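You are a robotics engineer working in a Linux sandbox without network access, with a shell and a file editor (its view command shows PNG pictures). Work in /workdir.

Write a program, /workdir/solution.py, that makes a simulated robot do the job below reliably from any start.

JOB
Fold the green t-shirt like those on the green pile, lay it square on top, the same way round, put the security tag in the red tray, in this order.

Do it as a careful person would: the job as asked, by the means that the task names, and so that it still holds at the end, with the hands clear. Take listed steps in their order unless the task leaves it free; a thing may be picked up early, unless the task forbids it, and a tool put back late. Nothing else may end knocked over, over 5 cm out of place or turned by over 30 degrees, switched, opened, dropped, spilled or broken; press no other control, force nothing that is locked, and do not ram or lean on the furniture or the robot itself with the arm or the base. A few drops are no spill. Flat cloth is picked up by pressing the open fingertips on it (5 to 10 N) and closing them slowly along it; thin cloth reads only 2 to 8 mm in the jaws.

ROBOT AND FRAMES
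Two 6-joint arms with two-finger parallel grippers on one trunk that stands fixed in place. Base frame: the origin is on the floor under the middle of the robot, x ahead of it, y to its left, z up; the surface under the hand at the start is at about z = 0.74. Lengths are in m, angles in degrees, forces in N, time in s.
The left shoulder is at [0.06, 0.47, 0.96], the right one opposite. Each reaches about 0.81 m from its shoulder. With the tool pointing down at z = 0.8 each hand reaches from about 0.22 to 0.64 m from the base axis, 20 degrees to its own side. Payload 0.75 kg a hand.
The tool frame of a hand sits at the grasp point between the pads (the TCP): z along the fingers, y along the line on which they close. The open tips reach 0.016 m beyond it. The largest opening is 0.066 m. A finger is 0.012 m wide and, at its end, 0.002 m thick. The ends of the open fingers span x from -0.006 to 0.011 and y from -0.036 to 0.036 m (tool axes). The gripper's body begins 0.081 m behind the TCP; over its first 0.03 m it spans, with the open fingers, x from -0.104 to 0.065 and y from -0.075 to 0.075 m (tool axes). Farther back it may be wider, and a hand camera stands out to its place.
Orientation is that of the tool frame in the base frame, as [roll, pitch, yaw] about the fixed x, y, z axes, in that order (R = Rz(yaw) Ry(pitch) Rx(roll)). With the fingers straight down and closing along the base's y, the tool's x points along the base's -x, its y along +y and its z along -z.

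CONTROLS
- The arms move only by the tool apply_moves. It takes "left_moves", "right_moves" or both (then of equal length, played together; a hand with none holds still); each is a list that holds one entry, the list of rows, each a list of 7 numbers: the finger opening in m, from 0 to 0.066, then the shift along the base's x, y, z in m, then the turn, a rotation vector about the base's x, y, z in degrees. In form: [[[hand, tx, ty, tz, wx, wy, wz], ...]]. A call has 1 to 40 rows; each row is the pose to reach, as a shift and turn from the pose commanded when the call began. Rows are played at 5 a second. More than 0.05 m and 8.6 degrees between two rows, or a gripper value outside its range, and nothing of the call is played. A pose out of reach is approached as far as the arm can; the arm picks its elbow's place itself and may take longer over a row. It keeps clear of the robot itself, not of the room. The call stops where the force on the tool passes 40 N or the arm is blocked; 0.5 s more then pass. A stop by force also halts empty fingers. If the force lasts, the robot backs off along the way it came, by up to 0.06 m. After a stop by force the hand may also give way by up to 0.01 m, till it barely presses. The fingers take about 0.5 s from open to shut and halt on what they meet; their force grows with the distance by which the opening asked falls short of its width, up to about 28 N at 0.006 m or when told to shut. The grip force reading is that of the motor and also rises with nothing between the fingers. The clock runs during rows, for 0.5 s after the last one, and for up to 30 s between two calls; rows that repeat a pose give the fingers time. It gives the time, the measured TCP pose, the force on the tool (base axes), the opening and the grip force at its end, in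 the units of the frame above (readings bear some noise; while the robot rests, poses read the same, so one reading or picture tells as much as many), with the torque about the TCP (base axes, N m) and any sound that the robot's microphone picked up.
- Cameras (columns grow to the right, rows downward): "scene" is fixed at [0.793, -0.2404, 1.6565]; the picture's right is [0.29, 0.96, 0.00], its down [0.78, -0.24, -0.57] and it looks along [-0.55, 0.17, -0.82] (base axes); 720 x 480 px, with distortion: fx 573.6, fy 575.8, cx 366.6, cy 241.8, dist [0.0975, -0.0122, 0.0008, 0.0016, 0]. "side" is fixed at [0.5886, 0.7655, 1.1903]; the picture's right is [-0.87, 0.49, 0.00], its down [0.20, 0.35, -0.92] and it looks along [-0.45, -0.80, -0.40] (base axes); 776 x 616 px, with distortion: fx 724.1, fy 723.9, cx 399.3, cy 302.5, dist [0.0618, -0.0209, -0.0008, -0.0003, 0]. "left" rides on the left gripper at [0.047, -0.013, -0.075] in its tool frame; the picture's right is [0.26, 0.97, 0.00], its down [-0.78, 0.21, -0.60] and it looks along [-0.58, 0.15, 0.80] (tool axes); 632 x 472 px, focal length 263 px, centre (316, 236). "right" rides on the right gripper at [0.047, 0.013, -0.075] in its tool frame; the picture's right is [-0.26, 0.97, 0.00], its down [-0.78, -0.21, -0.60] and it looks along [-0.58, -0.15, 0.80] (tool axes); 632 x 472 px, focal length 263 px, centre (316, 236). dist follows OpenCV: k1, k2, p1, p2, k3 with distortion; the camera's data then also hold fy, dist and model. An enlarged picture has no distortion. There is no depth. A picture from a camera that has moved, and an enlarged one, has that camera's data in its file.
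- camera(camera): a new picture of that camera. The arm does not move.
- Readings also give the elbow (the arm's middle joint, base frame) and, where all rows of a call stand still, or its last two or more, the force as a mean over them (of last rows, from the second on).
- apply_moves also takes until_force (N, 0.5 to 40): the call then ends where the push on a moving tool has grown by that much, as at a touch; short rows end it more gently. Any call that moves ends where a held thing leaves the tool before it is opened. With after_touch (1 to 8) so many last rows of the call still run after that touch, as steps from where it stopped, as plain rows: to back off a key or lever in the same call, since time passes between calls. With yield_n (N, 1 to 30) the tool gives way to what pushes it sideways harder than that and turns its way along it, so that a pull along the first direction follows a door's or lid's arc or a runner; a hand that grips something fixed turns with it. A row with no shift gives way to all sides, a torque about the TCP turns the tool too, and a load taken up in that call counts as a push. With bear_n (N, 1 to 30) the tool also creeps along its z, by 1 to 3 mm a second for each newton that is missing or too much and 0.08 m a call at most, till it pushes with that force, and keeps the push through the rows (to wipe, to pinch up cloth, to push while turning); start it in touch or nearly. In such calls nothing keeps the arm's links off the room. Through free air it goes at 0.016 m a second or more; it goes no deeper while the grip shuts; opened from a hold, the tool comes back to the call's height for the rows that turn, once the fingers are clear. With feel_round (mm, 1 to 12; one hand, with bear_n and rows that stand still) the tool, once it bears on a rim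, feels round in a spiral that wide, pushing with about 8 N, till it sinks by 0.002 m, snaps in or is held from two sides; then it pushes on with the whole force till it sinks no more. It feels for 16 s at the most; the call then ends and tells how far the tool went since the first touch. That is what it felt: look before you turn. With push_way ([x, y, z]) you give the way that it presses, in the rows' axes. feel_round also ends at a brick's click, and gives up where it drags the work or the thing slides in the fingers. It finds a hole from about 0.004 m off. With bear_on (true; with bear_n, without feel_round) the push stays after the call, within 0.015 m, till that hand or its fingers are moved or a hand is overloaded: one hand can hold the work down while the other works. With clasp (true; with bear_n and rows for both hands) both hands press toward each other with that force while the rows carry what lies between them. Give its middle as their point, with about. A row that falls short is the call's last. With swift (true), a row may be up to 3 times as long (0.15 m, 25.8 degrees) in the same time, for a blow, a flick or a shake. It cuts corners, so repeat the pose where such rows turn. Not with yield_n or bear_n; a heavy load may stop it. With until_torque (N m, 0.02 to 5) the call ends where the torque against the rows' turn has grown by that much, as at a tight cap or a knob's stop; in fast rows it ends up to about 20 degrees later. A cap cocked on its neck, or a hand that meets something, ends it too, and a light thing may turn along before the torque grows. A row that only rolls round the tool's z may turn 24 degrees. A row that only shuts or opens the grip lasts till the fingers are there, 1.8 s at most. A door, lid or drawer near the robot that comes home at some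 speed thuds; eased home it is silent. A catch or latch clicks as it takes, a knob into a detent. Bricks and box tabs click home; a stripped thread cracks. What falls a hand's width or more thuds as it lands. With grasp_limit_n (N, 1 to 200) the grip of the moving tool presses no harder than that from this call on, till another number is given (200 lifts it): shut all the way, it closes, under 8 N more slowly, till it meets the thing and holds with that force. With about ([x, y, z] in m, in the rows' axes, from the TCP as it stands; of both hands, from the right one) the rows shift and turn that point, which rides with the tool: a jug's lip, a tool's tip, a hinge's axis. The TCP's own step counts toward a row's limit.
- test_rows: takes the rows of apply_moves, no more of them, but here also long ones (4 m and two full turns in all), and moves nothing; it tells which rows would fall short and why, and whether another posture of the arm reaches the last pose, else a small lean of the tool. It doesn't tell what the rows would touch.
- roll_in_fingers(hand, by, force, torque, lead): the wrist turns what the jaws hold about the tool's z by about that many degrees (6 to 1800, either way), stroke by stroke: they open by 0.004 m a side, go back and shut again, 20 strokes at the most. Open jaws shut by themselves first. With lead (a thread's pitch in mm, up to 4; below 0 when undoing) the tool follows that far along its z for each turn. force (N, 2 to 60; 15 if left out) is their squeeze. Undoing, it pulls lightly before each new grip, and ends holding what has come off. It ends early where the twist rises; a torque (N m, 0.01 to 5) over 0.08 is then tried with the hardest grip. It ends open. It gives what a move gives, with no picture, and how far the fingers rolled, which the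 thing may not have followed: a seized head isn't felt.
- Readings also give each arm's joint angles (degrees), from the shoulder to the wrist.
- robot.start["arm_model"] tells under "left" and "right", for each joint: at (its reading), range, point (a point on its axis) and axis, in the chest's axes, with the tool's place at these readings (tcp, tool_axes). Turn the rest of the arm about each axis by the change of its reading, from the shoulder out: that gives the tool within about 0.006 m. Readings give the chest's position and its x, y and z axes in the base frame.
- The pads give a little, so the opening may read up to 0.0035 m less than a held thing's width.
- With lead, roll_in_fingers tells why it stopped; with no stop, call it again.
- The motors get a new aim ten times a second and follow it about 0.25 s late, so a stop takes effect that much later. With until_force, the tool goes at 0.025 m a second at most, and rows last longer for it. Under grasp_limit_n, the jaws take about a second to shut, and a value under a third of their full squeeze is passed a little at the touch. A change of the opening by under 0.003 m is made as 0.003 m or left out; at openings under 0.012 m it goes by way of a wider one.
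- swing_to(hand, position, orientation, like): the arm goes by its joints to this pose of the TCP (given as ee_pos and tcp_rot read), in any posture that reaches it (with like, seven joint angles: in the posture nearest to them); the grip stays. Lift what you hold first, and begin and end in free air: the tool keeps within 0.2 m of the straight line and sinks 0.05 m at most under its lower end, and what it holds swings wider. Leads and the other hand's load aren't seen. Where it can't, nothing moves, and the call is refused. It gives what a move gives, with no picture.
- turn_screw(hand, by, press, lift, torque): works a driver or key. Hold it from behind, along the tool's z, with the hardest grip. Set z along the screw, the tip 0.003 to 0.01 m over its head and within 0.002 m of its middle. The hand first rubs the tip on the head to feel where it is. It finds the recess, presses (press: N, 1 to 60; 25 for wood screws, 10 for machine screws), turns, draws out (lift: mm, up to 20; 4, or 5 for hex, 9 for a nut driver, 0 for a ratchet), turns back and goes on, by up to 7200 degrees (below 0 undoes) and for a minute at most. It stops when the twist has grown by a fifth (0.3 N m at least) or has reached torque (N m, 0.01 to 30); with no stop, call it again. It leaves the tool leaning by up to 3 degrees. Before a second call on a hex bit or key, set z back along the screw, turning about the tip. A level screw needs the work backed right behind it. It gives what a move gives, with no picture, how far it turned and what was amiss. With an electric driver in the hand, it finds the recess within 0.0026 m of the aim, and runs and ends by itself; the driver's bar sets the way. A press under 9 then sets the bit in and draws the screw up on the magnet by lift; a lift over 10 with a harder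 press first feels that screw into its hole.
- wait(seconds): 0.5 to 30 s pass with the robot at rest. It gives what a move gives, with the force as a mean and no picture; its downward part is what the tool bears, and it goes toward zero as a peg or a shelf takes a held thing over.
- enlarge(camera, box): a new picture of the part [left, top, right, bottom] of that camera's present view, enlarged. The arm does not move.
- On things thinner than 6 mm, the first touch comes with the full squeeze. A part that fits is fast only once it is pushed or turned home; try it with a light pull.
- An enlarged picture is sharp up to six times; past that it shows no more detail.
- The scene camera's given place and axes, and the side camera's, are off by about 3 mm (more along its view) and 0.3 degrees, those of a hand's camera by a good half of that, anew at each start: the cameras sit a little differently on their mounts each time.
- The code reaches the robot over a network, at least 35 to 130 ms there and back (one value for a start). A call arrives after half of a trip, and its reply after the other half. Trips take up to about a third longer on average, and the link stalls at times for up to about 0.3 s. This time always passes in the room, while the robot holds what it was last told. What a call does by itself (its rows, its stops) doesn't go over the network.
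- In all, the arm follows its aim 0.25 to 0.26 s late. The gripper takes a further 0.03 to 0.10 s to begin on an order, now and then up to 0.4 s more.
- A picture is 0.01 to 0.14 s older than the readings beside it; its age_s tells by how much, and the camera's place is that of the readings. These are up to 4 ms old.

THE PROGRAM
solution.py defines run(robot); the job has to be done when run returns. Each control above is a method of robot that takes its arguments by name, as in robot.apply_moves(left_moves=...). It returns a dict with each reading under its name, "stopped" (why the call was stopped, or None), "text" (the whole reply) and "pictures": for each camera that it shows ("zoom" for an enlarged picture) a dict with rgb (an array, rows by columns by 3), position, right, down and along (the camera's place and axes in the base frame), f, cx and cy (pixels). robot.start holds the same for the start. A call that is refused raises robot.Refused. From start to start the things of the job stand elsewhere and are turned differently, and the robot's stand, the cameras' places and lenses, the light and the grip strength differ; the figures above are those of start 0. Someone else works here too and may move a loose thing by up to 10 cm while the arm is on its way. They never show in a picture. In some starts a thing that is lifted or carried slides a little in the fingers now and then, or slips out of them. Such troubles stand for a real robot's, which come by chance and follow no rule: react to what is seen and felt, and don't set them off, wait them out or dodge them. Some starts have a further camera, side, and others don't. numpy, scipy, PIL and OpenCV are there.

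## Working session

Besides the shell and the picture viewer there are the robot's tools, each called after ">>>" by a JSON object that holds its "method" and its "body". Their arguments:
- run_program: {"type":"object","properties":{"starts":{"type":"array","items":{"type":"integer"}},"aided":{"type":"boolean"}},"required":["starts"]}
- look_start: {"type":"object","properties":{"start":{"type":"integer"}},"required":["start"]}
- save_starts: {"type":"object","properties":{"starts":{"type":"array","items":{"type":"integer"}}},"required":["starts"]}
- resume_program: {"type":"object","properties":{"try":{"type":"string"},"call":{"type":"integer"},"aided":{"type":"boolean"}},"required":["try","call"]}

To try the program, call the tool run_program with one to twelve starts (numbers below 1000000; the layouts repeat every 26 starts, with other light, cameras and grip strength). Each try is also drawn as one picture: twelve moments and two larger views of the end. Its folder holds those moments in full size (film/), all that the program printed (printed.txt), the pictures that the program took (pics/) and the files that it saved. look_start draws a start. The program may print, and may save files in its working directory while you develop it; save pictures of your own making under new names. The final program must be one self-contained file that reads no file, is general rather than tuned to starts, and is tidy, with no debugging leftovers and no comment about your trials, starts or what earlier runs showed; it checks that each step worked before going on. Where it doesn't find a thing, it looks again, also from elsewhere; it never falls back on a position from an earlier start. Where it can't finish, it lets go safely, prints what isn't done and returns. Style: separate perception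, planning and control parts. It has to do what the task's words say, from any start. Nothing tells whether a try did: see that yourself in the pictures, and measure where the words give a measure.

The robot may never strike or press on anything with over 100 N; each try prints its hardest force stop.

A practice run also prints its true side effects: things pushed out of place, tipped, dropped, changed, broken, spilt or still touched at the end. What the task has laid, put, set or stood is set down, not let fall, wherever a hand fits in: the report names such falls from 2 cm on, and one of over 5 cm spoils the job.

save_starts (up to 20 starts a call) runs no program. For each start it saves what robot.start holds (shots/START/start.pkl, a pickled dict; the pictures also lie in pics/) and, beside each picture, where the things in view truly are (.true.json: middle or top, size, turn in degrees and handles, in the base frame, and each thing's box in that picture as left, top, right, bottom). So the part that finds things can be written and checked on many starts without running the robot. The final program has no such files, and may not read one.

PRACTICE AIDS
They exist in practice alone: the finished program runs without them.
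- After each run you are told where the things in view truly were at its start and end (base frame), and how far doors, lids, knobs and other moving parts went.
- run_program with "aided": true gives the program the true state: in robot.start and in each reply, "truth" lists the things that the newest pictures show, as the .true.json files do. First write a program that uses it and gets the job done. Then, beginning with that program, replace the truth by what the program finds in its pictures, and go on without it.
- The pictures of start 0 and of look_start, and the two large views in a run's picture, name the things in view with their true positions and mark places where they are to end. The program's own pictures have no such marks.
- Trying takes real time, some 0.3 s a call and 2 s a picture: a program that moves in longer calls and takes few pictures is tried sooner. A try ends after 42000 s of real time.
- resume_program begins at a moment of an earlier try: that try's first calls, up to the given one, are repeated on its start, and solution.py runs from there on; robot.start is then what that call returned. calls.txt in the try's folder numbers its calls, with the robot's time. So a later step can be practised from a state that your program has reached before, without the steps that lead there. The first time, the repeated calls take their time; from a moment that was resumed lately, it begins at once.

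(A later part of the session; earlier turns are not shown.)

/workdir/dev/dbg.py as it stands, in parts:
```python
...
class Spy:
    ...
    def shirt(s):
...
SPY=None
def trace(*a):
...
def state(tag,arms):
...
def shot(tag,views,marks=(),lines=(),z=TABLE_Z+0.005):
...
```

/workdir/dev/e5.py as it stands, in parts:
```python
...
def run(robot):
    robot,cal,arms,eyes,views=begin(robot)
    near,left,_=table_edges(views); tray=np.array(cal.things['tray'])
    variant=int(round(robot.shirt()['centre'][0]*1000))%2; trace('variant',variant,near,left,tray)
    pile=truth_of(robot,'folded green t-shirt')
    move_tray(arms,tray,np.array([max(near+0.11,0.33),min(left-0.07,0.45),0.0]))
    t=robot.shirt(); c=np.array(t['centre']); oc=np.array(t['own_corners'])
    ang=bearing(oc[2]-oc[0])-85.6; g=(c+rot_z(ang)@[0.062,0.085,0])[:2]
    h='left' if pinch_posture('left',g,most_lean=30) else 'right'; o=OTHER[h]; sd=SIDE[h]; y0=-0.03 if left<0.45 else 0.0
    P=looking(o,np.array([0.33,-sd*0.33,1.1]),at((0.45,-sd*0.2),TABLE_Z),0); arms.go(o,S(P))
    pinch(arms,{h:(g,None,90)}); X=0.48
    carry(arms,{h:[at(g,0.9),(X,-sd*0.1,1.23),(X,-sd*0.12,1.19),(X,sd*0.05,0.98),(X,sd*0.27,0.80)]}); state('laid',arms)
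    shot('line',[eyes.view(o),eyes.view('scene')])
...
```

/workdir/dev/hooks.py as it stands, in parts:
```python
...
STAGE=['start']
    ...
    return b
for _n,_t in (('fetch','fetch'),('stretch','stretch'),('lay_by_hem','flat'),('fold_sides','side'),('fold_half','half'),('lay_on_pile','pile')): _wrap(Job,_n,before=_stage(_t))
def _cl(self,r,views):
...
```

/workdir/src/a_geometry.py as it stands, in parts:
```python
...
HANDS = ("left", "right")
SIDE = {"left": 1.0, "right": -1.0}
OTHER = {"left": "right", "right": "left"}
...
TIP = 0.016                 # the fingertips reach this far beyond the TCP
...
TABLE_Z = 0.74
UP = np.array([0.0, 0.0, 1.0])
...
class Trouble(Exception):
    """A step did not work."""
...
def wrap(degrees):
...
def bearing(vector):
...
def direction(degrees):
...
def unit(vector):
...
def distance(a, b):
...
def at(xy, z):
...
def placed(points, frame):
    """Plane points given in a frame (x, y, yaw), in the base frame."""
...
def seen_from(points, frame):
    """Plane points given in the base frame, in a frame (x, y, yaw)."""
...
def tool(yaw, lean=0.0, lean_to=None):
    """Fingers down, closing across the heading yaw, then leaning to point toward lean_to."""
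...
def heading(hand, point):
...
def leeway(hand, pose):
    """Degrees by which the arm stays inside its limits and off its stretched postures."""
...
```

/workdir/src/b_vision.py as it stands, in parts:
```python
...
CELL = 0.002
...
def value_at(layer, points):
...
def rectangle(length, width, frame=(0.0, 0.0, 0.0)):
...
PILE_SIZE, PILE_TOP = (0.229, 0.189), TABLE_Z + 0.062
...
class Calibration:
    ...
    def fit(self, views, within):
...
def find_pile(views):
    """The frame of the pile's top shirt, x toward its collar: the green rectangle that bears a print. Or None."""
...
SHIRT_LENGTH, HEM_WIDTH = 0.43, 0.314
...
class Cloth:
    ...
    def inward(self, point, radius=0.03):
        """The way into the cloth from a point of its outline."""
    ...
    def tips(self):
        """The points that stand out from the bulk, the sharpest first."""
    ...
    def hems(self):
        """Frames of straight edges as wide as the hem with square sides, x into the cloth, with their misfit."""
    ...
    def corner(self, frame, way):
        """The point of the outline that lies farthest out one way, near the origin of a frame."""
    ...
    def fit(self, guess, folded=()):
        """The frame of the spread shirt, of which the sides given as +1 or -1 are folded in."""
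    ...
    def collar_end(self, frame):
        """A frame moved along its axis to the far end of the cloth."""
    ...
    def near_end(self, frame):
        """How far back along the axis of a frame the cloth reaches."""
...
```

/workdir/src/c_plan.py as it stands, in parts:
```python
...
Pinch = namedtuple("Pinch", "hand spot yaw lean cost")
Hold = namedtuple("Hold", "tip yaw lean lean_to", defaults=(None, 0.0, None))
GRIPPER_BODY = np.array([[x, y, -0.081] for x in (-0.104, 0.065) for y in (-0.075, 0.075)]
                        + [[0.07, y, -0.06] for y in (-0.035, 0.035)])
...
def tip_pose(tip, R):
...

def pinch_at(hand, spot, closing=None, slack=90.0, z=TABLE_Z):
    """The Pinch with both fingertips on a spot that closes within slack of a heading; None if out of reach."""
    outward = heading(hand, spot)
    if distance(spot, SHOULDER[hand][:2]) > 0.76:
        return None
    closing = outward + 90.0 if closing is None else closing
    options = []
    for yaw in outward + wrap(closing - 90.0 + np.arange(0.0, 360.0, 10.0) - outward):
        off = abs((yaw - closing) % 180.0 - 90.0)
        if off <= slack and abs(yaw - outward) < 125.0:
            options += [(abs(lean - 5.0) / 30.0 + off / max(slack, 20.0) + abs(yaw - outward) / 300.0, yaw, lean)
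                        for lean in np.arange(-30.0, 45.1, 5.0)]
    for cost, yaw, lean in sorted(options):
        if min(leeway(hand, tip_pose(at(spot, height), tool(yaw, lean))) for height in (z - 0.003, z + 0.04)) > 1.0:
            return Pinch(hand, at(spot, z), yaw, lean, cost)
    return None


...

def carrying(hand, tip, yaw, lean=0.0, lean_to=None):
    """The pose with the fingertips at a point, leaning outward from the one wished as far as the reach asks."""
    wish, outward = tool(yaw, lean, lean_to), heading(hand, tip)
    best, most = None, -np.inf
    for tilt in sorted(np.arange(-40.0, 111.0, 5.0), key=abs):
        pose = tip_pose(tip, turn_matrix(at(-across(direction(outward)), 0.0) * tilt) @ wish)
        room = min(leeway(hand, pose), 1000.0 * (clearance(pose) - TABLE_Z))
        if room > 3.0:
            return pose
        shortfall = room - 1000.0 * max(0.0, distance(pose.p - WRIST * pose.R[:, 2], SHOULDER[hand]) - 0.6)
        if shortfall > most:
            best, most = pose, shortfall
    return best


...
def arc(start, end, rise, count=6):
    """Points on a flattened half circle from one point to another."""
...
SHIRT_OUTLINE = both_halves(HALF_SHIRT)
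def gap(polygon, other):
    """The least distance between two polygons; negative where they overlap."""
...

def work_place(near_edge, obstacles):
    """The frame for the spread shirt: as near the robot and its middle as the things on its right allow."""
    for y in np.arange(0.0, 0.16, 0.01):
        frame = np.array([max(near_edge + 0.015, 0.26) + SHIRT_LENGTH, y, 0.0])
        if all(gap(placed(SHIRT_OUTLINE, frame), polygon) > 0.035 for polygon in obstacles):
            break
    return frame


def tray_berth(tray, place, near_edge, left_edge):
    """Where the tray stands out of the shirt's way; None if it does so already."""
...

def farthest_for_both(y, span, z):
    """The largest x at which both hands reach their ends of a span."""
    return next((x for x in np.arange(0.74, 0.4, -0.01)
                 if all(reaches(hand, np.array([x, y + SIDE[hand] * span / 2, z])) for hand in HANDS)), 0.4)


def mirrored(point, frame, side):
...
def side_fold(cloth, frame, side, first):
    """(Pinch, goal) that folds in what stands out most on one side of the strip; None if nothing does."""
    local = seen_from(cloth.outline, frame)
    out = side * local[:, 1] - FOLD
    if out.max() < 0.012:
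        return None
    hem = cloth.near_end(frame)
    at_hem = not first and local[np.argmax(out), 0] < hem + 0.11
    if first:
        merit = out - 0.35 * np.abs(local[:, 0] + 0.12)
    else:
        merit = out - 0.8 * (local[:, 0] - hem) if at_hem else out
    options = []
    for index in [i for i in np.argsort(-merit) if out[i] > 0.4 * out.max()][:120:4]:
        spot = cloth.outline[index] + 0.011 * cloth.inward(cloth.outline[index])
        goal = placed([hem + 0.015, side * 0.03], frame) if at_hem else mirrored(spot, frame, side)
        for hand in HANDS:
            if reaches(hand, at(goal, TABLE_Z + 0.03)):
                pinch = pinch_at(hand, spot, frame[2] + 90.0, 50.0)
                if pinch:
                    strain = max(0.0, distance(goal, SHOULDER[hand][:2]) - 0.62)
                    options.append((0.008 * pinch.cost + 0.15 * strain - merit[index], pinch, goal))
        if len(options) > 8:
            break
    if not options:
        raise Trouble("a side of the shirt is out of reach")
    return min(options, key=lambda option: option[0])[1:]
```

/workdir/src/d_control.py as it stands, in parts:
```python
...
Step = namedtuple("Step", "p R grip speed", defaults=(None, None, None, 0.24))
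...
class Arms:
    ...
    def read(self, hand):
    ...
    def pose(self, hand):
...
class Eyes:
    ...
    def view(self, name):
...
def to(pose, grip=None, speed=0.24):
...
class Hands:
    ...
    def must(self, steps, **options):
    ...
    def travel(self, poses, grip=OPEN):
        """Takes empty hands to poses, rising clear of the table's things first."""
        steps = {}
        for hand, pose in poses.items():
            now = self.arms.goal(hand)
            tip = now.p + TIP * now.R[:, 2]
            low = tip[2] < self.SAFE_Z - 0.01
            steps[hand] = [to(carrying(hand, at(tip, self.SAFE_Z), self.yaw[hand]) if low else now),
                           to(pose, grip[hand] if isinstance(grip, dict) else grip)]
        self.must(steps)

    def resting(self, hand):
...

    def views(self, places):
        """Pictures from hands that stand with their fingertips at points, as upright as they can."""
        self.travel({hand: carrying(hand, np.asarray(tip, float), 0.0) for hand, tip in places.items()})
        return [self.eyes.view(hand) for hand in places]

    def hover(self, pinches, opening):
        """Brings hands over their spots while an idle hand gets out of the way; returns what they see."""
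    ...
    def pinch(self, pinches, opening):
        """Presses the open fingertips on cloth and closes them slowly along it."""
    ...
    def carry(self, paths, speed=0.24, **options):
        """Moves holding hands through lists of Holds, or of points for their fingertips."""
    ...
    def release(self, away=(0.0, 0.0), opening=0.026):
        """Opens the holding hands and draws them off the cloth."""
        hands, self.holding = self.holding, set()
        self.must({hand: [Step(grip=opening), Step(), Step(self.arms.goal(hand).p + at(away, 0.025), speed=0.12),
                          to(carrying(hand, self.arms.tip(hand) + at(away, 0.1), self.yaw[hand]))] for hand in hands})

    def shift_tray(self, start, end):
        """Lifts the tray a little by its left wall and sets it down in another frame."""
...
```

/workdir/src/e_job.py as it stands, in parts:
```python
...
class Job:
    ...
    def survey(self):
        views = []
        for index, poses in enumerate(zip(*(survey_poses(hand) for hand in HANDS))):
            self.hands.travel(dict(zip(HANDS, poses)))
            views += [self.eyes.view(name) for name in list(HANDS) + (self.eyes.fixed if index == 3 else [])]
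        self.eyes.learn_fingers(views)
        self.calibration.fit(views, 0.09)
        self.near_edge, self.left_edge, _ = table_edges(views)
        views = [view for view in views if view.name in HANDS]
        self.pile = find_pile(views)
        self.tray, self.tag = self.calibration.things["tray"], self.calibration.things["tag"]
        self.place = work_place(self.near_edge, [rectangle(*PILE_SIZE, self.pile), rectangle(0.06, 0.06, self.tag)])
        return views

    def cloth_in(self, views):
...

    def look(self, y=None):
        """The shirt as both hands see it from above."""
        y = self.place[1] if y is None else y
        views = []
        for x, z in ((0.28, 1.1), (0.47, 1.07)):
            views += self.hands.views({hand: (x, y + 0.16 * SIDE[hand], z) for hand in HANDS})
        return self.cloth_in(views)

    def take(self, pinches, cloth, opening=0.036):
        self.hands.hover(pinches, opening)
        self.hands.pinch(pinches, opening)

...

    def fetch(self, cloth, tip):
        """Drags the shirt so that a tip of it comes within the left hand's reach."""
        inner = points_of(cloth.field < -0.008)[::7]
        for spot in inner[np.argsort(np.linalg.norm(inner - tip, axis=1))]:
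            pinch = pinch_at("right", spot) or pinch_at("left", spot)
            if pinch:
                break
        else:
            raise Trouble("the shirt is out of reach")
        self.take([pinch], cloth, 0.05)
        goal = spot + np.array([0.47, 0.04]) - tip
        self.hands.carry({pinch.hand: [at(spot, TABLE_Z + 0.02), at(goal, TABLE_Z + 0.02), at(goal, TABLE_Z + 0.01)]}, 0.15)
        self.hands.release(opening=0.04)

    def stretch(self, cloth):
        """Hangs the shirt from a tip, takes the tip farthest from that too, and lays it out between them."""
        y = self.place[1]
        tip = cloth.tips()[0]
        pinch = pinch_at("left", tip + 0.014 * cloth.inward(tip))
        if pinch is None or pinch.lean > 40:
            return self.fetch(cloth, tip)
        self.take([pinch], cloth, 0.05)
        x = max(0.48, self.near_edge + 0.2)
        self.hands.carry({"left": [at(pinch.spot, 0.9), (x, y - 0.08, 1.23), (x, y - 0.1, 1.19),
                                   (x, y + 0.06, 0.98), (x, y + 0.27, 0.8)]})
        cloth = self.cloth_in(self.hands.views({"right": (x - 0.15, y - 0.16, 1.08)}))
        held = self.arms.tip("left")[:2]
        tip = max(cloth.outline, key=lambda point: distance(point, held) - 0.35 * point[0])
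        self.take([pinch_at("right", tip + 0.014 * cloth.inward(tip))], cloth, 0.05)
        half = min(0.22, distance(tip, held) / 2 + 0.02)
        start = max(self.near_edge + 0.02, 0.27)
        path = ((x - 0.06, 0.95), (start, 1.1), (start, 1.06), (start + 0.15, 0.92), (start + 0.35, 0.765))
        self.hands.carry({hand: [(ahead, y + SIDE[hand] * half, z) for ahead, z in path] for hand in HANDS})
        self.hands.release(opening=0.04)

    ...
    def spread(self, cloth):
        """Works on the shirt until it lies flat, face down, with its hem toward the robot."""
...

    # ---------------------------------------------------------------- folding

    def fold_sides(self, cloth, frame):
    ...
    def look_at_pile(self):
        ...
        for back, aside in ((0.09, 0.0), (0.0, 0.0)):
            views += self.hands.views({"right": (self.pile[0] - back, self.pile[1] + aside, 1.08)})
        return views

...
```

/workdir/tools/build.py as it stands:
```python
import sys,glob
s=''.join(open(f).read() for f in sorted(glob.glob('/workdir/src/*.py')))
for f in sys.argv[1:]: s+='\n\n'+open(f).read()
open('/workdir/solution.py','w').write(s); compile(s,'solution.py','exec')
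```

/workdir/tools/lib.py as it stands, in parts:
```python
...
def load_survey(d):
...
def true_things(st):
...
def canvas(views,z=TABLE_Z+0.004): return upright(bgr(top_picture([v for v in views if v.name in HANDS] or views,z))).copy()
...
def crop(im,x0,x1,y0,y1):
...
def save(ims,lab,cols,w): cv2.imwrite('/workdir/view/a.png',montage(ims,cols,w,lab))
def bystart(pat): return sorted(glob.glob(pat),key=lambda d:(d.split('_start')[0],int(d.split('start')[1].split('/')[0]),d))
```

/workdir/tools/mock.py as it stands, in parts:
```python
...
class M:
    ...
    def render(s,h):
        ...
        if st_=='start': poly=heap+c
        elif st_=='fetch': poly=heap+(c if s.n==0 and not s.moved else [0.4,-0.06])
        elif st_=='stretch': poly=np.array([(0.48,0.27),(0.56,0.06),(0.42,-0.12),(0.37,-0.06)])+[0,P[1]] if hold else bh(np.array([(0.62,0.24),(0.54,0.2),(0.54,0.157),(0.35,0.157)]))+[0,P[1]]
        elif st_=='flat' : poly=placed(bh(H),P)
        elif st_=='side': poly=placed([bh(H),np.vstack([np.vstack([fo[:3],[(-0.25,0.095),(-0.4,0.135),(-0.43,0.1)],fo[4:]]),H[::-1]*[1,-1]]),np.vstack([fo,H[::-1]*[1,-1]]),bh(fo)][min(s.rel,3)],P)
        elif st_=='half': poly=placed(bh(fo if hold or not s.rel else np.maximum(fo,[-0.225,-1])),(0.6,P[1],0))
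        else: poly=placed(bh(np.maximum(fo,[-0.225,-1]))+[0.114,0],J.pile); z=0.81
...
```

View /workdir/view/a.png

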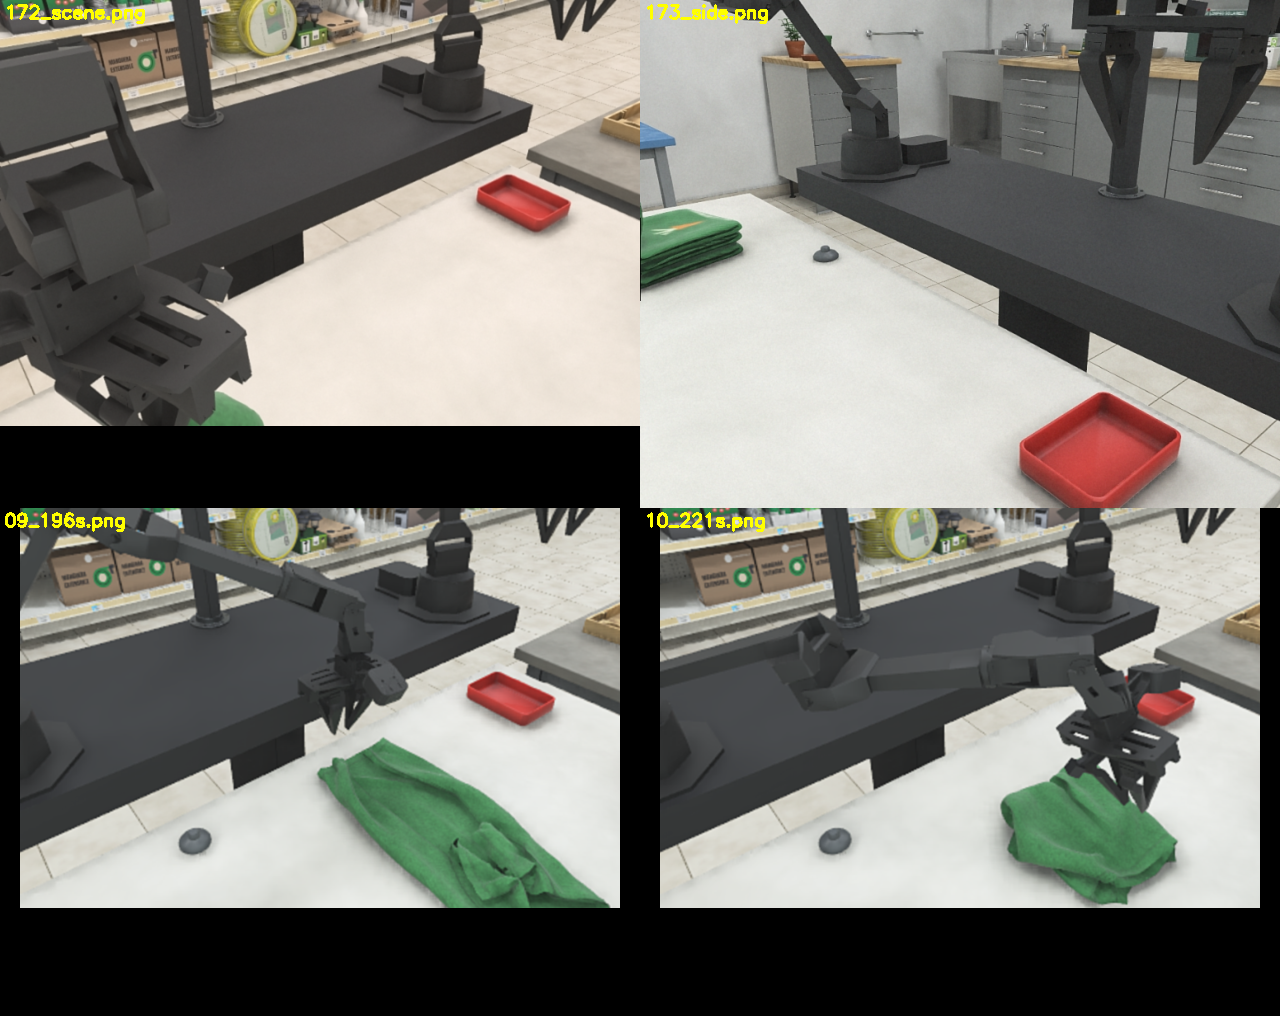

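```bash
cd /workdir && mkdir -p old && cp -r src old/src009 && rm dev/common.py dev/e[1-5].py && python3 - <<'E'
import re
p='src/c_plan.py'; s=open(p).read()
s=s.replace('''def pinch_at(hand, spot, closing=None, slack=90.0, z=TABLE_Z):
    """The Pinch with both fingertips on a spot that closes within slack of a heading; None if out of reach."""''','''def pinch_at(hand, spot, closing=None, slack=90.0, z=TABLE_Z, beside=None):
    """The Pinch with both fingertips on a spot that closes within slack of a heading; None if out of reach.

    With beside, the gripper leaves room for the other one at that spot.
    """''')
s=s.replace('''        if min(leeway(hand, tip_pose(at(spot, height), tool(yaw, lean))) for height in (z - 0.003, z + 0.04)) > 1.0:
            return Pinch(hand, at(spot, z), yaw, lean, cost)
    return None
''','''        poses = [tip_pose(at(spot, height), tool(yaw, lean)) for height in (z - 0.003, z + 0.04)]
        if (beside is None or elbow_room(poses[0], spot, beside) > 0.028) and min(leeway(hand, p) for p in poses) > 1.0:
            return Pinch(hand, at(spot, z), yaw, lean, cost)
    return None


def elbow_room(pose, spot, beside):
    """How far the gripper's body stays on its own side of the middle between two spots."""
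    body = (GRIPPER_BODY @ pose.R.T + pose.p)[:, :2]
    return float(((body - (spot + beside) / 2) @ unit(spot - beside)).min())


def pinch_pair(spots, closing, slack, z=TABLE_Z):
    """Pinches of both hands at their spots; None if one is out of reach."""
    pinches = [pinch_at(hand, spots[hand], closing, slack, z, spots[OTHER[hand]]) for hand in HANDS]
    return None if None in pinches else pinches


def leaning_apart(hand, tip, axis, ahead=0.0, inward=35.0):
    """The Hold at a point that closes along an axis, its fingers pointing toward the other hand and ahead."""
    lean = np.array([ahead, -SIDE[hand] * inward])
    return Hold(tip, axis - 90.0 * SIDE[hand], float(np.linalg.norm(lean)), axis + bearing(lean))
''')
open(p,'w').write(s)
p='src/d_control.py'; s=open(p).read()
s=s.replace('''    def views(self, places):
        """Pictures from hands that stand with their fingertips at points, as upright as they can."""
        self.travel({hand: carrying(hand, np.asarray(tip, float), 0.0) for hand, tip in places.items()})
        return [self.eyes.view(hand) for hand in places]
''','''    def views(self, holds):
        """Pictures from hands that stand as some Holds say."""
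        self.travel({hand: carrying(hand, np.asarray(hold.tip, float), *hold[1:]) for hand, hold in holds.items()})
        return [self.eyes.view(hand) for hand in holds]
''')
s=s.replace('''            steps[hand] = [to(carrying(hand, at(tip, self.SAFE_Z), self.yaw[hand]) if low else now),''','''            steps[hand] = [to(raised(hand, now, self.SAFE_Z - tip[2]) if low else now),''')
s=s.replace('''                          to(carrying(hand, self.arms.tip(hand) + at(away, 0.1), self.yaw[hand]))] for hand in hands})''','''                          to(raised(hand, self.arms.goal(hand), 0.1, away))] for hand in hands})''')
open(p,'w').write(s)
p='src/c_plan.py'; s=open(p).read()
s=s.replace('''def carrying(hand, tip, yaw, lean=0.0, lean_to=None):
    """The pose with the fingertips at a point, leaning outward from the one wished as far as the reach asks."""
    wish, outward = tool(yaw, lean, lean_to), heading(hand, tip)
''','''def carrying(hand, tip, yaw, lean=0.0, lean_to=None):
    return within_reach(hand, tip, tool(yaw, lean, lean_to))


def raised(hand, pose, by, aside=(0.0, 0.0)):
    return within_reach(hand, pose.p + TIP * pose.R[:, 2] + at(aside, by), pose.R)


def within_reach(hand, tip, wish):
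    """The pose with the fingertips at a point, leaning outward from the one wished as far as the reach asks."""
    outward = heading(hand, tip)
''')
open(p,'w').write(s)
p='src/e_job.py'; s=open(p).read()
a=s.index('    def look(self'); b=s.index('    def take(')
s=s[:a]+'''    def look(self, x=None, y=None):
        """The shirt as both hands see it from above."""
        x = self.place[0] - SHIRT_LENGTH / 2 if x is None else x
        y = self.place[1] if y is None else y
        views = []
        for lean in (0.0, 27.0):
            views += self.hands.views({hand: Hold((x, y + 0.19 * SIDE[hand], 1.08 + lean / 900.0), -98.0 * SIDE[hand], lean)
                                       for hand in HANDS})
        return self.cloth_in(views)

'''+s[b:]
s=s.replace('''self.hands.views({"right": (x - 0.15, y - 0.16, 1.08)})''','''self.hands.views({"right": Hold((x, y - 0.3, 1.08), 95.0, 8.0)})''')
s=s.replace('''self.hands.views({"right": (self.pile[0] - back, self.pile[1] + aside, 1.08)})''','''self.hands.views({"right": Hold((self.pile[0] - back, self.pile[1] + aside, 1.08), 0.0)})''')
open(p,'w').write(s)
E
python3 - <<'E'
exec(open('/workdir/tools/lib.py').read())
import json
L={}
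for s in range(26):
    T=true_things(s); L[s]=[round(v,3) for v in T['green t-shirt']['centre'][:2]]
open('/workdir/dev/dbg.py','a').write(f'''
LAYOUTS={L}
def layout(): 
    c=SPY.shirt()['centre'][:2]; return min(LAYOUTS,key=lambda k:distance(LAYOUTS[k],c))
''')
E
cat > dev/e6.py <<'E'
def box_of(cloth,yaw):
    loc=seen_from(cloth.outline,(0,0,yaw)); lo,hi=np.percentile(loc,3,axis=0),np.percentile(loc,97,axis=0)
    return np.r_[placed((lo+hi)/2,(0,0,yaw)),yaw],hi-lo
def edge_v(cloth,frame,u,side):
    reach=np.arange(0.2,0,-CELL); return side*reach[np.argmax(value_at(cloth.field,placed(np.column_stack([np.full(len(reach),u),side*reach]),frame))<0)]
def edge_u(cloth,frame,v,way):
    reach=np.arange(0.6,-0.6,-CELL)*way; return reach[np.argmax(value_at(cloth.field,placed(np.column_stack([reach,np.full(len(reach),v)]),frame))<0)]
def half(J,cloth,frame,collar,top):
    STAGE[0]='half'; hem=cloth.near_end(frame); way=1 if collar else -1
    u=-0.06 if collar else hem+0.04
    vs={h:edge_v(cloth,frame,u,SIDE[h])-0.018*SIDE[h] for h in HANDS}
    us={h:edge_u(cloth,frame,vs[h],way)-way*0.008 for h in HANDS}
    pin=pinch_pair({h:placed([us[h],vs[h]],frame) for h in HANDS},frame[2],45.0)
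    trace('half',collar,top,vs,us,pin)
    J.take(pin,cloth)
    goal={h:hem-0.012-us[h] for h in HANDS}; mid=(vs['left']+vs['right'])/2
    paths={}
    for h in HANDS:
        v=(vs[h]-mid)+0.003*SIDE[h]
        pts=arc(at(placed([us[h],vs[h]],frame),TABLE_Z+0.01),at(placed([goal[h],v],frame),TABLE_Z+0.022),top,8)
        paths[h]=[leaning_apart(h,p,frame[2],way*25.0*min(1,(k+1)/5)) for k,p in enumerate(pts)]
    J.hands.carry(paths,0.14)
    J.hands.release(-way*0.015*direction(frame[2]))
    J.eyes.view('scene')
    c=J.look(placed([hem*(0.75 if collar else 0.25),0],frame)[0]); f,size=box_of(c,frame[2]); trace('package',f,size)
    return c,f,size
def pile_look(J,tag):
    views=[]
    for yaw,dy in ((60,-0.1),(-30,0.06)):
        views+=J.hands.views({'right':Hold((J.pile[0]-0.07,J.pile[1]+dy,1.08),yaw)})
    shot(tag,views,lines=[rectangle(*PILE_SIZE,J.pile)],z=PILE_TOP+0.01); state(tag,J.arms); [J.eyes.view(n) for n in J.eyes.fixed]
def side_drag(J,cloth,f,size,over):
    STAGE[0]='drag'; P=J.pile
    spot=placed([0,edge_v(cloth,f,0,-1)+0.01],f)
    pin=pinch_at('right',spot,f[2]+90,15.0); J.take([pin],cloth,0.05)
    yaw=pin.yaw+wrap(P[2]-f[2]); z=TABLE_Z+0.014
    way=[(0,0.26,z),(0,0.15,z)] if seen_from(spot,P)[1]>0.3 else [(0,0.15,z)]
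    J.hands.carry({'right':[Hold(at(spot,z),pin.yaw)]+[Hold(at(placed([u,v],P),zz),yaw) for u,v,zz in way]},0.1)
    J.eyes.view('scene')
    shot('dragpile',J.hands.views({'left':Hold((P[0]-0.03,P[1]+0.5,1.05),-90,25)}),lines=[rectangle(*PILE_SIZE,P)]); J.hands.travel({'left':J.hands.resting('left')})
    J.hands.carry({'right':[Hold(at(placed([0,v],P),zz),yaw) for v,zz in ((0.11,PILE_TOP+0.035),(0.04,PILE_TOP+0.03),(-0.02,PILE_TOP+0.018),(-0.08-over,PILE_TOP+0.016))]},0.08)
    J.hands.release(0.01*direction(P[2]-90),0.035)
    pile_look(J,'onpile')
def stretch_out(J,cloth):
    STAGE[0]='stretch'
    y=J.place[1]; tip=cloth.tips()[0]; pinch=pinch_at("left",tip+0.012*cloth.inward(tip))
    J.take([pinch],cloth,0.04); x=max(0.48,J.near_edge+0.2)
    J.hands.carry({"left":[at(pinch.spot,0.9),(x,y-0.08,1.23),(x,y-0.1,1.19),(x,y+0.06,0.98),(x,y+0.27,0.8)]})
    cloth=J.cloth_in(J.hands.views({"right":Hold((x,y-0.3,1.08),95.0,8.0)})); held=J.arms.tip("left")[:2]
    tip=max(cloth.outline,key=lambda point:distance(point,held)-0.35*point[0])
    J.take([pinch_at("right",tip+0.012*cloth.inward(tip))],cloth,0.04)
    hf=min(0.22,distance(tip,held)/2+0.02); start=max(J.near_edge+0.02,0.27); far=J.place[0]
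    path=((x-0.06,0.95),(start,1.1),(start,1.06),(start+0.15,0.96),(far,0.89),(far+0.005,0.85),(far-0.04,0.8),(far-0.1,0.76))
    J.hands.carry({h:[(a,y+SIDE[h]*hf,z) for a,z in path] for h in HANDS})
    J.hands.release(opening=0.04)
    cloth=J.look(); STAGE[0]='flat'
    mis,hem=min([i for i in cloth.hems() if abs(wrap(i[1][2]))<40],key=lambda i:i[0]); trace('hem',mis,hem)
    corners={h:cloth.corner(np.r_[placed([0.0,SIDE[h]*HEM_WIDTH/2],hem),hem[2]],np.array([-1.0,SIDE[h]])) for h in HANDS}
    J.take([pinch_at(h,placed([0.008,-0.02*SIDE[h]],(*corners[h],hem[2])),hem[2],30.0) for h in HANDS],cloth)
    span=HEM_WIDTH-0.034; end=J.place[0]-SHIRT_LENGTH-0.01
    J.hands.carry({h:[Hold((a,y+SIDE[h]*span/2,z),-90.0*SIDE[h],25,0.0) for a,z in ((hem[0]-0.03,0.77),(end+0.03,0.77),(end,0.752))] for h in HANDS},0.15)
    J.hands.release((-0.012,0.0))
    cloth=J.look(); return cloth,cloth.fit(cloth.collar_end(np.r_[J.place[:2],0.0]))
def truth_pile(tag): trace(tag,[(np.round(t['centre'],3),t['yaw']) for t in SPY.truth if t['name']=='folded green t-shirt'])
def push_tests(J):
    P=J.pile; H=J.hands; A=J.arms
    def see(tag):
        v=[]
        for yaw,dy in ((60,-0.1),(-30,0.06)): v+=H.views({'right':Hold((P[0]-0.07,P[1]+dy,1.08),yaw)})
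        truth_pile(tag); shot('pile'+tag,v,lines=[rectangle(*PILE_SIZE,P)],z=PILE_TOP); f=find_pile(v); trace('found',f); return f
    P=see('0')
    pin=pinch_at('right',P[:2],z=PILE_TOP); H.hover([pin],0.066)
    H.must({'right':[to(tip_pose(pin.spot+0.003*UP,tool(pin.yaw,pin.lean)),None,0.1)]})
    g=A.goal('right'); H.must({'right':[Step(),Step(),Step(g.p+[-0.03,0.06,0],speed=0.04)]},bear_n=4,push_way=[0,0,-1]); state('pressdrag',A)
    P=see('1')
    yaw=P[2]+90; a=placed([0,-0.125],P); b=placed([0,0.03],P)
    H.travel({'right':carrying('right',at(a,0.88),yaw,20)})
    H.must({'right':[to(carrying('right',at(a,TABLE_Z+0.012),yaw,20),None,0.12),to(carrying('right',at(b,TABLE_Z+0.012),yaw,20),None,0.07)]}); state('pushed',A)
    H.must({'right':[to(carrying('right',at(placed([0,0.0],P),TABLE_Z+0.03),yaw,20),None,0.12)]})
    P=np.r_[placed([0,0.125],P),P[2]]; P=see('2')
VAR={0:(1,1,0.10,0.0),7:(0,1,0.15,0.07),14:(1,1,0.15,0.07),2:(0,1,0.10,0.0),25:(1,0,0.12,0.07),24:(1,1,0.12,0.0),18:(0,0,0.12,0.0),21:(1,1,0.07,0.07),19:(1,0,0.08,0.0),10:(1,1,0.12,0.05)}
def do(J):
    lay=layout(); views=J.survey()
    if lay not in VAR: return push_tests(J)
    out,collar,top,over=VAR[lay]; trace('variant',lay,VAR[lay])
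    berth=tray_berth(J.tray,J.place,J.near_edge,J.left_edge)
    if berth is not None: J.hands.shift_tray(J.tray,berth)
    cloth=J.cloth_in(views)
    cloth,frame=stretch_out(J,cloth) if out else J.spread(cloth)
    cloth,frame=J.fold_sides(cloth,frame)
    cloth,f,size=half(J,cloth,frame,collar,top)
    side_drag(J,cloth,f,size,over)
Job.do=do
E
python3 tools/build.py dev/dbg.py dev/hooks.py dev/e6.py && for s in 0 18 3; do python3 tools/mock.py $s 2>&1 | tail -8; done; tail -20 /tmp/mock/trace.txt | cut -c1-200
```

```text
    self.hands.hover(pinches, opening)
    ~~~~~~~~~~~~~~~~^^^^^^^^^^^^^^^^^^
  File "solution.py", line 991, in hover
    for pinch in pinches:
                 ^^^^^^^
TypeError: 'NoneType' object is not iterable

ok 110.2
reach half left [0.67 0.09 0.77] [(21, -3), (22, -7), (23, -20), (24, -20)]
reach half right [ 0.67 -0.09  0.76] [(21, -4), (22, -9), (23, -20), (24, -20)]
reach half left [0.68 0.09 0.86] [(1, -20), (2, -20), (3, -19), (4, -17), (5, -17), (6, -18)]
reach half right [ 0.69 -0.09  0.86] [(1, -20), (2, -20), (3, -19), (4, -18), (5, -18), (6, -17)]
reach half left [0.58 0.19 1.1 ] [(1, -11), (2, -7)]
reach half right [ 0.58 -0.19  1.09] [(1, -15), (2, -6)]
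ok 170.0
    if lay not in VAR: return push_tests(J)
                              ~~~~~~~~~~^^^
  File "solution.py", line 1396, in push_tests
    pin=pinch_at('right',P[:2],z=PILE_TOP); H.hover([pin],0.066)
                         ~^^^^
TypeError: 'NoneType' object is not subscriptable

ok 21.2
[23 15s 6r] cal 0.29018389291973135 edges 0.23600000143051147 0.4400000274181366 place [0.69 0.   0.  ] pile [ 0.502 -0.59  15.575] tray [  0.356   0.106 -20.806] tag [ 0.327 -0.409 17.202]
[27 21s 6r] 0 [(array([ 0.504, -0.589,  0.792]), -76.0)]
[27 21s 6r] found None
[27 21s 6r] Traceback (most recent call last):
  File "solution.py", line 1321, in run
    try: _run(robot)
         ~~~~^^^^^^^
  File "solution.py", line 1243, in run
    Job(robot).do()
    ~~~~~~~~~~~~~^^
  File "solution.py", line 1408, in do
    if lay not in VAR: return push_tests(J)
                              ~~~~~~~~~~^^^
  File "solution.py", line 1396, in push_tests
    pin=pinch_at('right',P[:2],z=PILE_TOP); H.hover([pin],0.066)
                         ~^^^^
TypeError: 'NoneType' object is not subscriptable
```

```bash
cd /workdir && python3 - <<'E'
exec(open('/workdir/tools/lib.py').read())
for x in (0.25,0.3,0.4,0.5,0.55,0.6,0.62,0.64,0.66,0.68,0.7):
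    r=pinch_pair({h:np.array([x,0.075*SIDE[h]]) for h in HANDS},0.0,45.0)
    q=pinch_at('left',np.array([x,0.075]),0,60)
    print(x,r and (round(r[0].yaw),r[0].lean),q and (round(q.yaw),q.lean,round(elbow_room(tip_pose(q.spot,tool(q.yaw,q.lean)),q.spot[:2],np.array([x,-0.075])),3)))
E
sed -i 's/^    print(.*$//' /dev/null; grep -h "near the other\|STOP" runs/008*/trace.txt runs/009*/trace.txt | cut -c1-250 | head
```

```text
0.25 (-120, np.float64(45.0)) (-90, np.float64(5.0), -0.02)
0.3 (-90, np.float64(30.0)) (-90, np.float64(5.0), -0.02)
0.4 (-90, np.float64(30.0)) (-90, np.float64(5.0), -0.02)
0.5 (-90, np.float64(30.0)) (-90, np.float64(5.0), -0.02)
0.55 (-90, np.float64(30.0)) (-80, np.float64(15.0), -0.012)
0.6 (-80, np.float64(45.0)) (-70, np.float64(30.0), 0.01)
0.62 (-70, np.float64(45.0)) (-50, np.float64(30.0), -0.005)
0.64 (-60, np.float64(45.0)) (-40, np.float64(35.0), -0.001)
0.66 None (-40, np.float64(45.0), 0.014)
0.68 None None
0.7 None None
[70 114s 895r] STOP apply_moves stopped in row 1 (left hand): the arm was blocked (arm near the other arm); the commanded pose is now the measured one
[71 115s 896r] STOP apply_moves stopped in row 1 (left hand): the arm was blocked (arm near the other arm); the commanded pose is now the measured one
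[75 121s 900r] STOP apply_moves stopped in row 1 (left hand): the arm was blocked (arm near the other arm); the commanded pose is now the measured one
[85 168s 1302r] STOP apply_moves stopped in row 4 (right hand): the force on the tool passed its limit at 44 N (the readings are from after the stop); the commanded pose is now the measured onesed: couldn't edit /dev/null: not a regular file
```

```bash
cd /workdir && python3 - <<'E'
exec(open('/workdir/tools/lib.py').read())
ims=[];lab=[]
for d in bystart('/workdir/runs/006_start*'):
    views,cal,eyes,T=load_survey(d); cal.fit(views,0.09)
    ims.append(crop(canvas(views),0.12,1.0,-0.8,0.8)); lab.append(d.split('start')[-1])
save(ims,lab,4,440)
E
```

```text
(no output)
```

View /workdir/view/a.png

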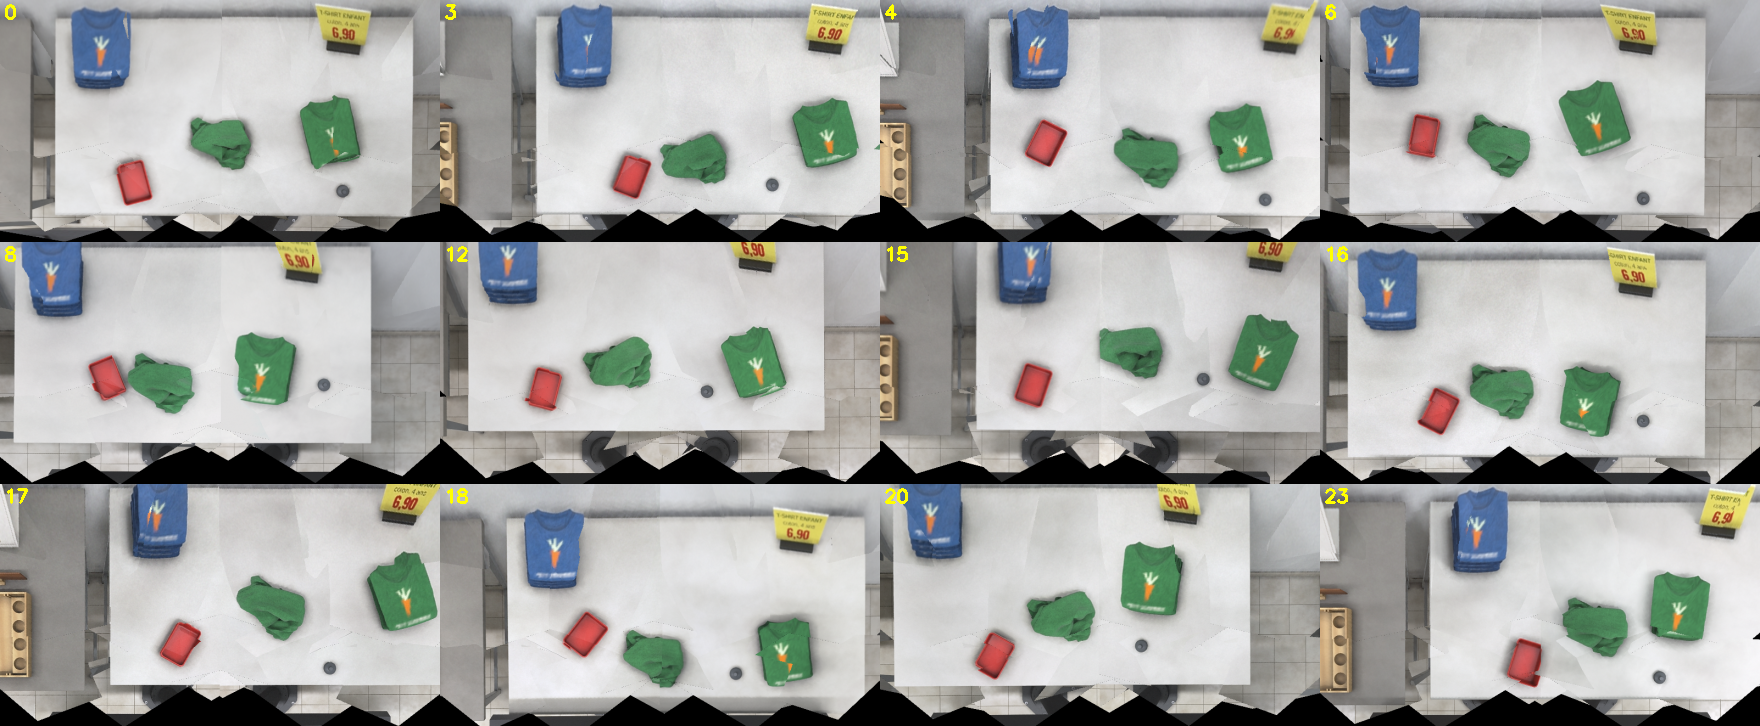

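```bash
cd /workdir && python3 - <<'E'
p='src/c_plan.py'; s=open(p).read()
a=s.index('def work_place'); b=s.index('def farthest_for_both')
s=s[:a]+'''def work_place(near_edge, left_edge, obstacles):
    """The frame for the spread shirt, collar toward the robot: as near its middle as the things on its right allow."""
    for y in np.arange(min(0.0, left_edge - 0.43), 0.16, 0.01):
        frame = np.array([max(near_edge - 0.015, 0.25), y, 180.0])
        if all(gap(placed(SHIRT_OUTLINE, frame), polygon) > 0.03 for polygon in obstacles):
            break
    return frame


def tray_berth(tray, place, near_edge, left_edge):
    """Where the tray stands out of the shirt's way; None if it does so already."""
    if tray[1] > place[1] + 0.42:
        return None
    return np.array([min(near_edge + 0.36, 0.63), min(left_edge - 0.07, place[1] + 0.38), 0.0])


'''+s[b:]
s=s.replace('''        goal = placed([hem + 0.015, side * 0.03], frame) if at_hem else mirrored(spot, frame, side)
''','''        goal = placed([seen_from(spot, frame)[0], side * 0.04], frame) if at_hem else mirrored(spot, frame, side)
''').replace("pinch_at(hand, spot, frame[2] + 90.0, 50.0)","pinch_at(hand, spot, frame[2] + 90.0, 60.0)").replace("[:120:4]","[:240:4]")
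open(p,'w').write(s)
p='src/e_job.py'; s=open(p).read()
s=s.replace("work_place(self.near_edge, [","work_place(self.near_edge, self.left_edge, [").replace("self.place[0] - SHIRT_LENGTH / 2 if","self.place[0] + SHIRT_LENGTH / 2 if")
a=s.index('    def fetch('); b=s.index('    # ---------------------------------------------------------------- folding')
s=s[:a]+'''    def string_out(self, cloth):
        """Hangs the shirt from its sharpest tip and lays it in a line that ends with this tip on the right."""
        tip = cloth.tips()[0]
        spot = tip + 0.012 * cloth.inward(tip)
        pinch = min(filter(None, (pinch_at(hand, spot) for hand in HANDS)), key=lambda pinch: pinch.cost)
        self.take([pinch], cloth, 0.044)
        x, y = max(0.4, self.near_edge + 0.13), self.place[1]
        end = next(y for y in np.arange(y - 0.21, 0.3, 0.01) if pinch_at(pinch.hand, (x, y)))
        self.hands.carry({pinch.hand: [at(pinch.spot, 0.9), (x, y + 0.08, 1.23), (x, end + 0.37, 1.19),
                                       (x, end + 0.2, 0.98), (x, end + 0.03, 0.8), (x, end, 0.755)]})
        self.hands.release((0.0, -0.01), 0.035)
        return self.look(x, end + 0.22)

    def line_ends(self, cloth):
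        first = min(cloth.outline, key=lambda point: point[1])
        return {"right": first, "left": max(cloth.outline, key=lambda point: distance(point, first))}

    def stretch(self, cloth, out):
        """Takes both ends of the line and lays the shirt out between them, toward the robot."""
        ends = self.line_ends(cloth)
        self.take([pinch_at(hand, tip + 0.012 * cloth.inward(tip)) for hand, tip in ends.items()], cloth, 0.04)
        half = min(0.222, distance(*ends.values()) / 2 + 0.02)
        near, y = self.place[0], self.place[1]
        path = [(0.52, 0.95), (near + 0.39, 1.1), (near + 0.39, 1.06), (near + 0.25, 0.96)]
        path += [(near + 0.01, 0.89), (near + 0.005, 0.85), (near + 0.05, 0.8), (near + 0.11, 0.76)] if out else [(near + 0.02, 0.76)]
        self.hands.carry({hand: [(x, y + SIDE[hand] * half, z) for x, z in path] for hand in HANDS})
        self.hands.release(opening=0.035)
        return self.look()

    def take_hem(self, cloth):
        misfit, hem = min([item for item in cloth.hems() if abs(wrap(item[1][2] - 180.0)) < 40], key=lambda item: item[0],
                          default=(1.0, None))
        if misfit > 0.009:
            raise Trouble("the shirt did not spread")
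        corners = {hand: cloth.corner(np.r_[placed([0.0, -SIDE[hand] * HEM_WIDTH / 2], hem), hem[2]],
                                      np.array([-1.0, -SIDE[hand]])) for hand in HANDS}
        pinches = [pinch_at(hand, placed([0.008, 0.02 * SIDE[hand]], (*corners[hand], hem[2])), hem[2], 60.0)
                   for hand in HANDS]
        if None in pinches:
            raise Trouble("the hem is out of reach")
        self.take(pinches, cloth)
        return hem

    def lay_by_hem(self, cloth, lift):
        """Takes the corners of the hem and draws the shirt out flat, away from the robot."""
        hem = self.take_hem(cloth)
        span, near, y = HEM_WIDTH - 0.034, self.place[0], self.place[1]
        end = min(near + SHIRT_LENGTH, farthest_for_both(y, span, TABLE_Z + 0.012))
        top = TABLE_Z + SHIRT_LENGTH + 0.025
        path = [(hem[0] - 0.06, 0.86), (near + 0.03, top - 0.15), (near, top), (near + 0.01, top - 0.06),
                ((near + end) / 2, 0.93)] if lift else [(hem[0] + 0.02, 0.77)]
        self.hands.carry({hand: [(x, y + SIDE[hand] * span / 2, z) for x, z in path + [(end - 0.03, 0.775), (end, 0.752)]]
                          for hand in HANDS}, 0.22 if lift else 0.15)
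        self.hands.release((0.008, 0.0))
        cloth = self.look()
        return cloth, cloth.fit(cloth.collar_end(self.place))

'''+s[b:]
open(p,'w').write(s)
p='dev/hooks.py'; s=open(p).read()
s=s.replace("('fetch','fetch')","('string_out','line')")
open(p,'w').write(s)
p='dev/e6.py'; s=open(p).read()
a=s.index('def half('); b=s.index('def pile_look')
s=s[:a]+'''def half(J,cloth,frame,top,ahead):
    STAGE[0]='half'; hem=cloth.near_end(frame)
    vs={h:edge_v(cloth,frame,-0.06,-SIDE[h])+0.018*SIDE[h] for h in HANDS}
    us={h:edge_u(cloth,frame,vs[h],1)-0.008 for h in HANDS}
    for h in HANDS:
        while placed([us[h],vs[h]],frame)[0]<J.near_edge+0.022: us[h]-=0.004
    pin=pinch_pair({h:placed([us[h],vs[h]],frame) for h in HANDS},frame[2],30.0)
    trace('half',top,vs,us,pin)
    J.take(pin,cloth)
    goal={h:hem-0.012-us[h] for h in HANDS}; mid=(edge_v(cloth,frame,hem+0.05,1)+edge_v(cloth,frame,hem+0.05,-1))/2; w=(vs['right']-vs['left'])/2+0.003
    paths={}
    for h in HANDS:
        pts=arc(at(placed([us[h],vs[h]],frame),TABLE_Z+0.01),at(placed([goal[h],mid-w*SIDE[h]],frame),TABLE_Z+0.022),top,8)
        paths[h]=[leaning_apart(h,p,frame[2]-180,ahead*min(1,(k+1)/5),45) for k,p in enumerate(pts)]
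    J.hands.carry(paths,0.14)
    J.hands.release(-0.01*direction(frame[2]))
    J.eyes.view('scene')
    c=J.look(placed([hem*0.75,0],frame)[0]); f,size=box_of(c,wrap(frame[2]-180)); trace('package',f,size)
    return c,f,size
'''+s[b:]
a=s.index('def stretch_out'); b=s.index('def truth_pile')
s=s[:a]+'''_ends=Job.line_ends
def line_ends(J,cloth):
    e=_ends(J,cloth); b=np.array(SPY.shirt()['own_corners'][3][:2]); near=cloth.outline[np.linalg.norm(cloth.outline-b,axis=1)<0.025]
    trace('ends',e,'B',b,len(near))
    if len(near) and distance(e['left'],b)>0.035: e['left']=max(near,key=lambda p:distance(p,e['right']))
    return e
Job.line_ends=line_ends
'''+s[b:]
s=s.replace("f=find_pile(v); trace('found',f); return f","f=find_pile(v); trace('found',f); return P if f is None else f")
a=s.index('VAR={')
s=s[:a]+'''VAR={0:(1,0.10,0,0.0),7:(0,0.15,0,0.07),14:(1,0.15,20,0.07),2:(0,0.10,20,0.0),25:(1,0.12,0,0.07),24:(1,0.12,20,0.0),18:(0,0.12,0,0.05),21:(1,0.07,0,0.07),19:(0,0.08,0,0.07),10:(1,0.12,0,0.05)}
def do(J):
    lay=layout(); views=J.survey()
    if lay not in VAR: return push_tests(J)
    out,top,ahead,over=VAR[lay]; trace('variant',lay,VAR[lay])
    berth=tray_berth(J.tray,J.place,J.near_edge,J.left_edge)
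    if berth is not None: J.hands.shift_tray(J.tray,berth)
    cloth=J.stretch(J.string_out(J.cloth_in(views)),out)
    cloth,frame=J.lay_by_hem(cloth,not out)
    cloth,frame=J.fold_sides(cloth,frame)
    cloth,f,size=half(J,cloth,frame,top,ahead)
    side_drag(J,cloth,f,size,over)
Job.do=do
'''
open(p,'w').write(s)
p='tools/mock.py'; s=open(p).read()
a=s.index("        elif st_=='fetch'"); b=s.index("        elif st_=='flat'")
s=s[:a]+'''        elif st_=='line': poly=np.array([(0.42,0.27),(0.5,0.06),(0.42,-0.18),(0.34,0.06)])+[0,P[1]]
        elif st_=='stretch': poly=bh(np.array([(0.28,0.24),(0.36,0.2),(0.36,0.157),(0.57,0.157)]))+[0,P[1]]
'''+s[b:]
s=s.replace("elif st_=='half': poly=placed(bh(fo if hold or not s.rel else np.maximum(fo,[-0.225,-1])),(0.6,P[1],0))","elif st_ in('half','drag'): poly=placed(bh(np.maximum(fo,[-0.225,-1])),(0.68,P[1],0))")
open(p,'w').write(s)
E
python3 tools/build.py dev/dbg.py dev/hooks.py dev/e6.py && for s in 0 18 3; do python3 tools/mock.py $s 2>&1 | tail -12 | cut -c1-200; done
```

```text
reach half left [0.65 0.09 0.76] [(21, -5), (22, -12)]
reach half right [ 0.64 -0.08  0.74] [(21, -5), (22, -11)]
reach half left [0.66 0.09 0.86] [(1, -12), (2, -12), (3, -12), (4, -15), (5, -4)]
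reach half right [ 0.65 -0.08  0.84] [(1, -11), (2, -11), (3, -12), (4, -13), (5, -4)]
ok 167.80000000000004
reach half left [0.66 0.1  0.77] [(22, -3), (23, -9)]
reach half right [ 0.66 -0.08  0.76] [(22, -7), (23, -17)]
reach half left [0.67 0.1  0.87] [(1, -9), (2, -9), (3, -9), (4, -10), (5, -2)]
reach half right [ 0.67 -0.08  0.86] [(1, -17), (2, -17), (3, -19), (4, -18), (5, -8)]
ok 173.6
ok 49.20000000000001
```

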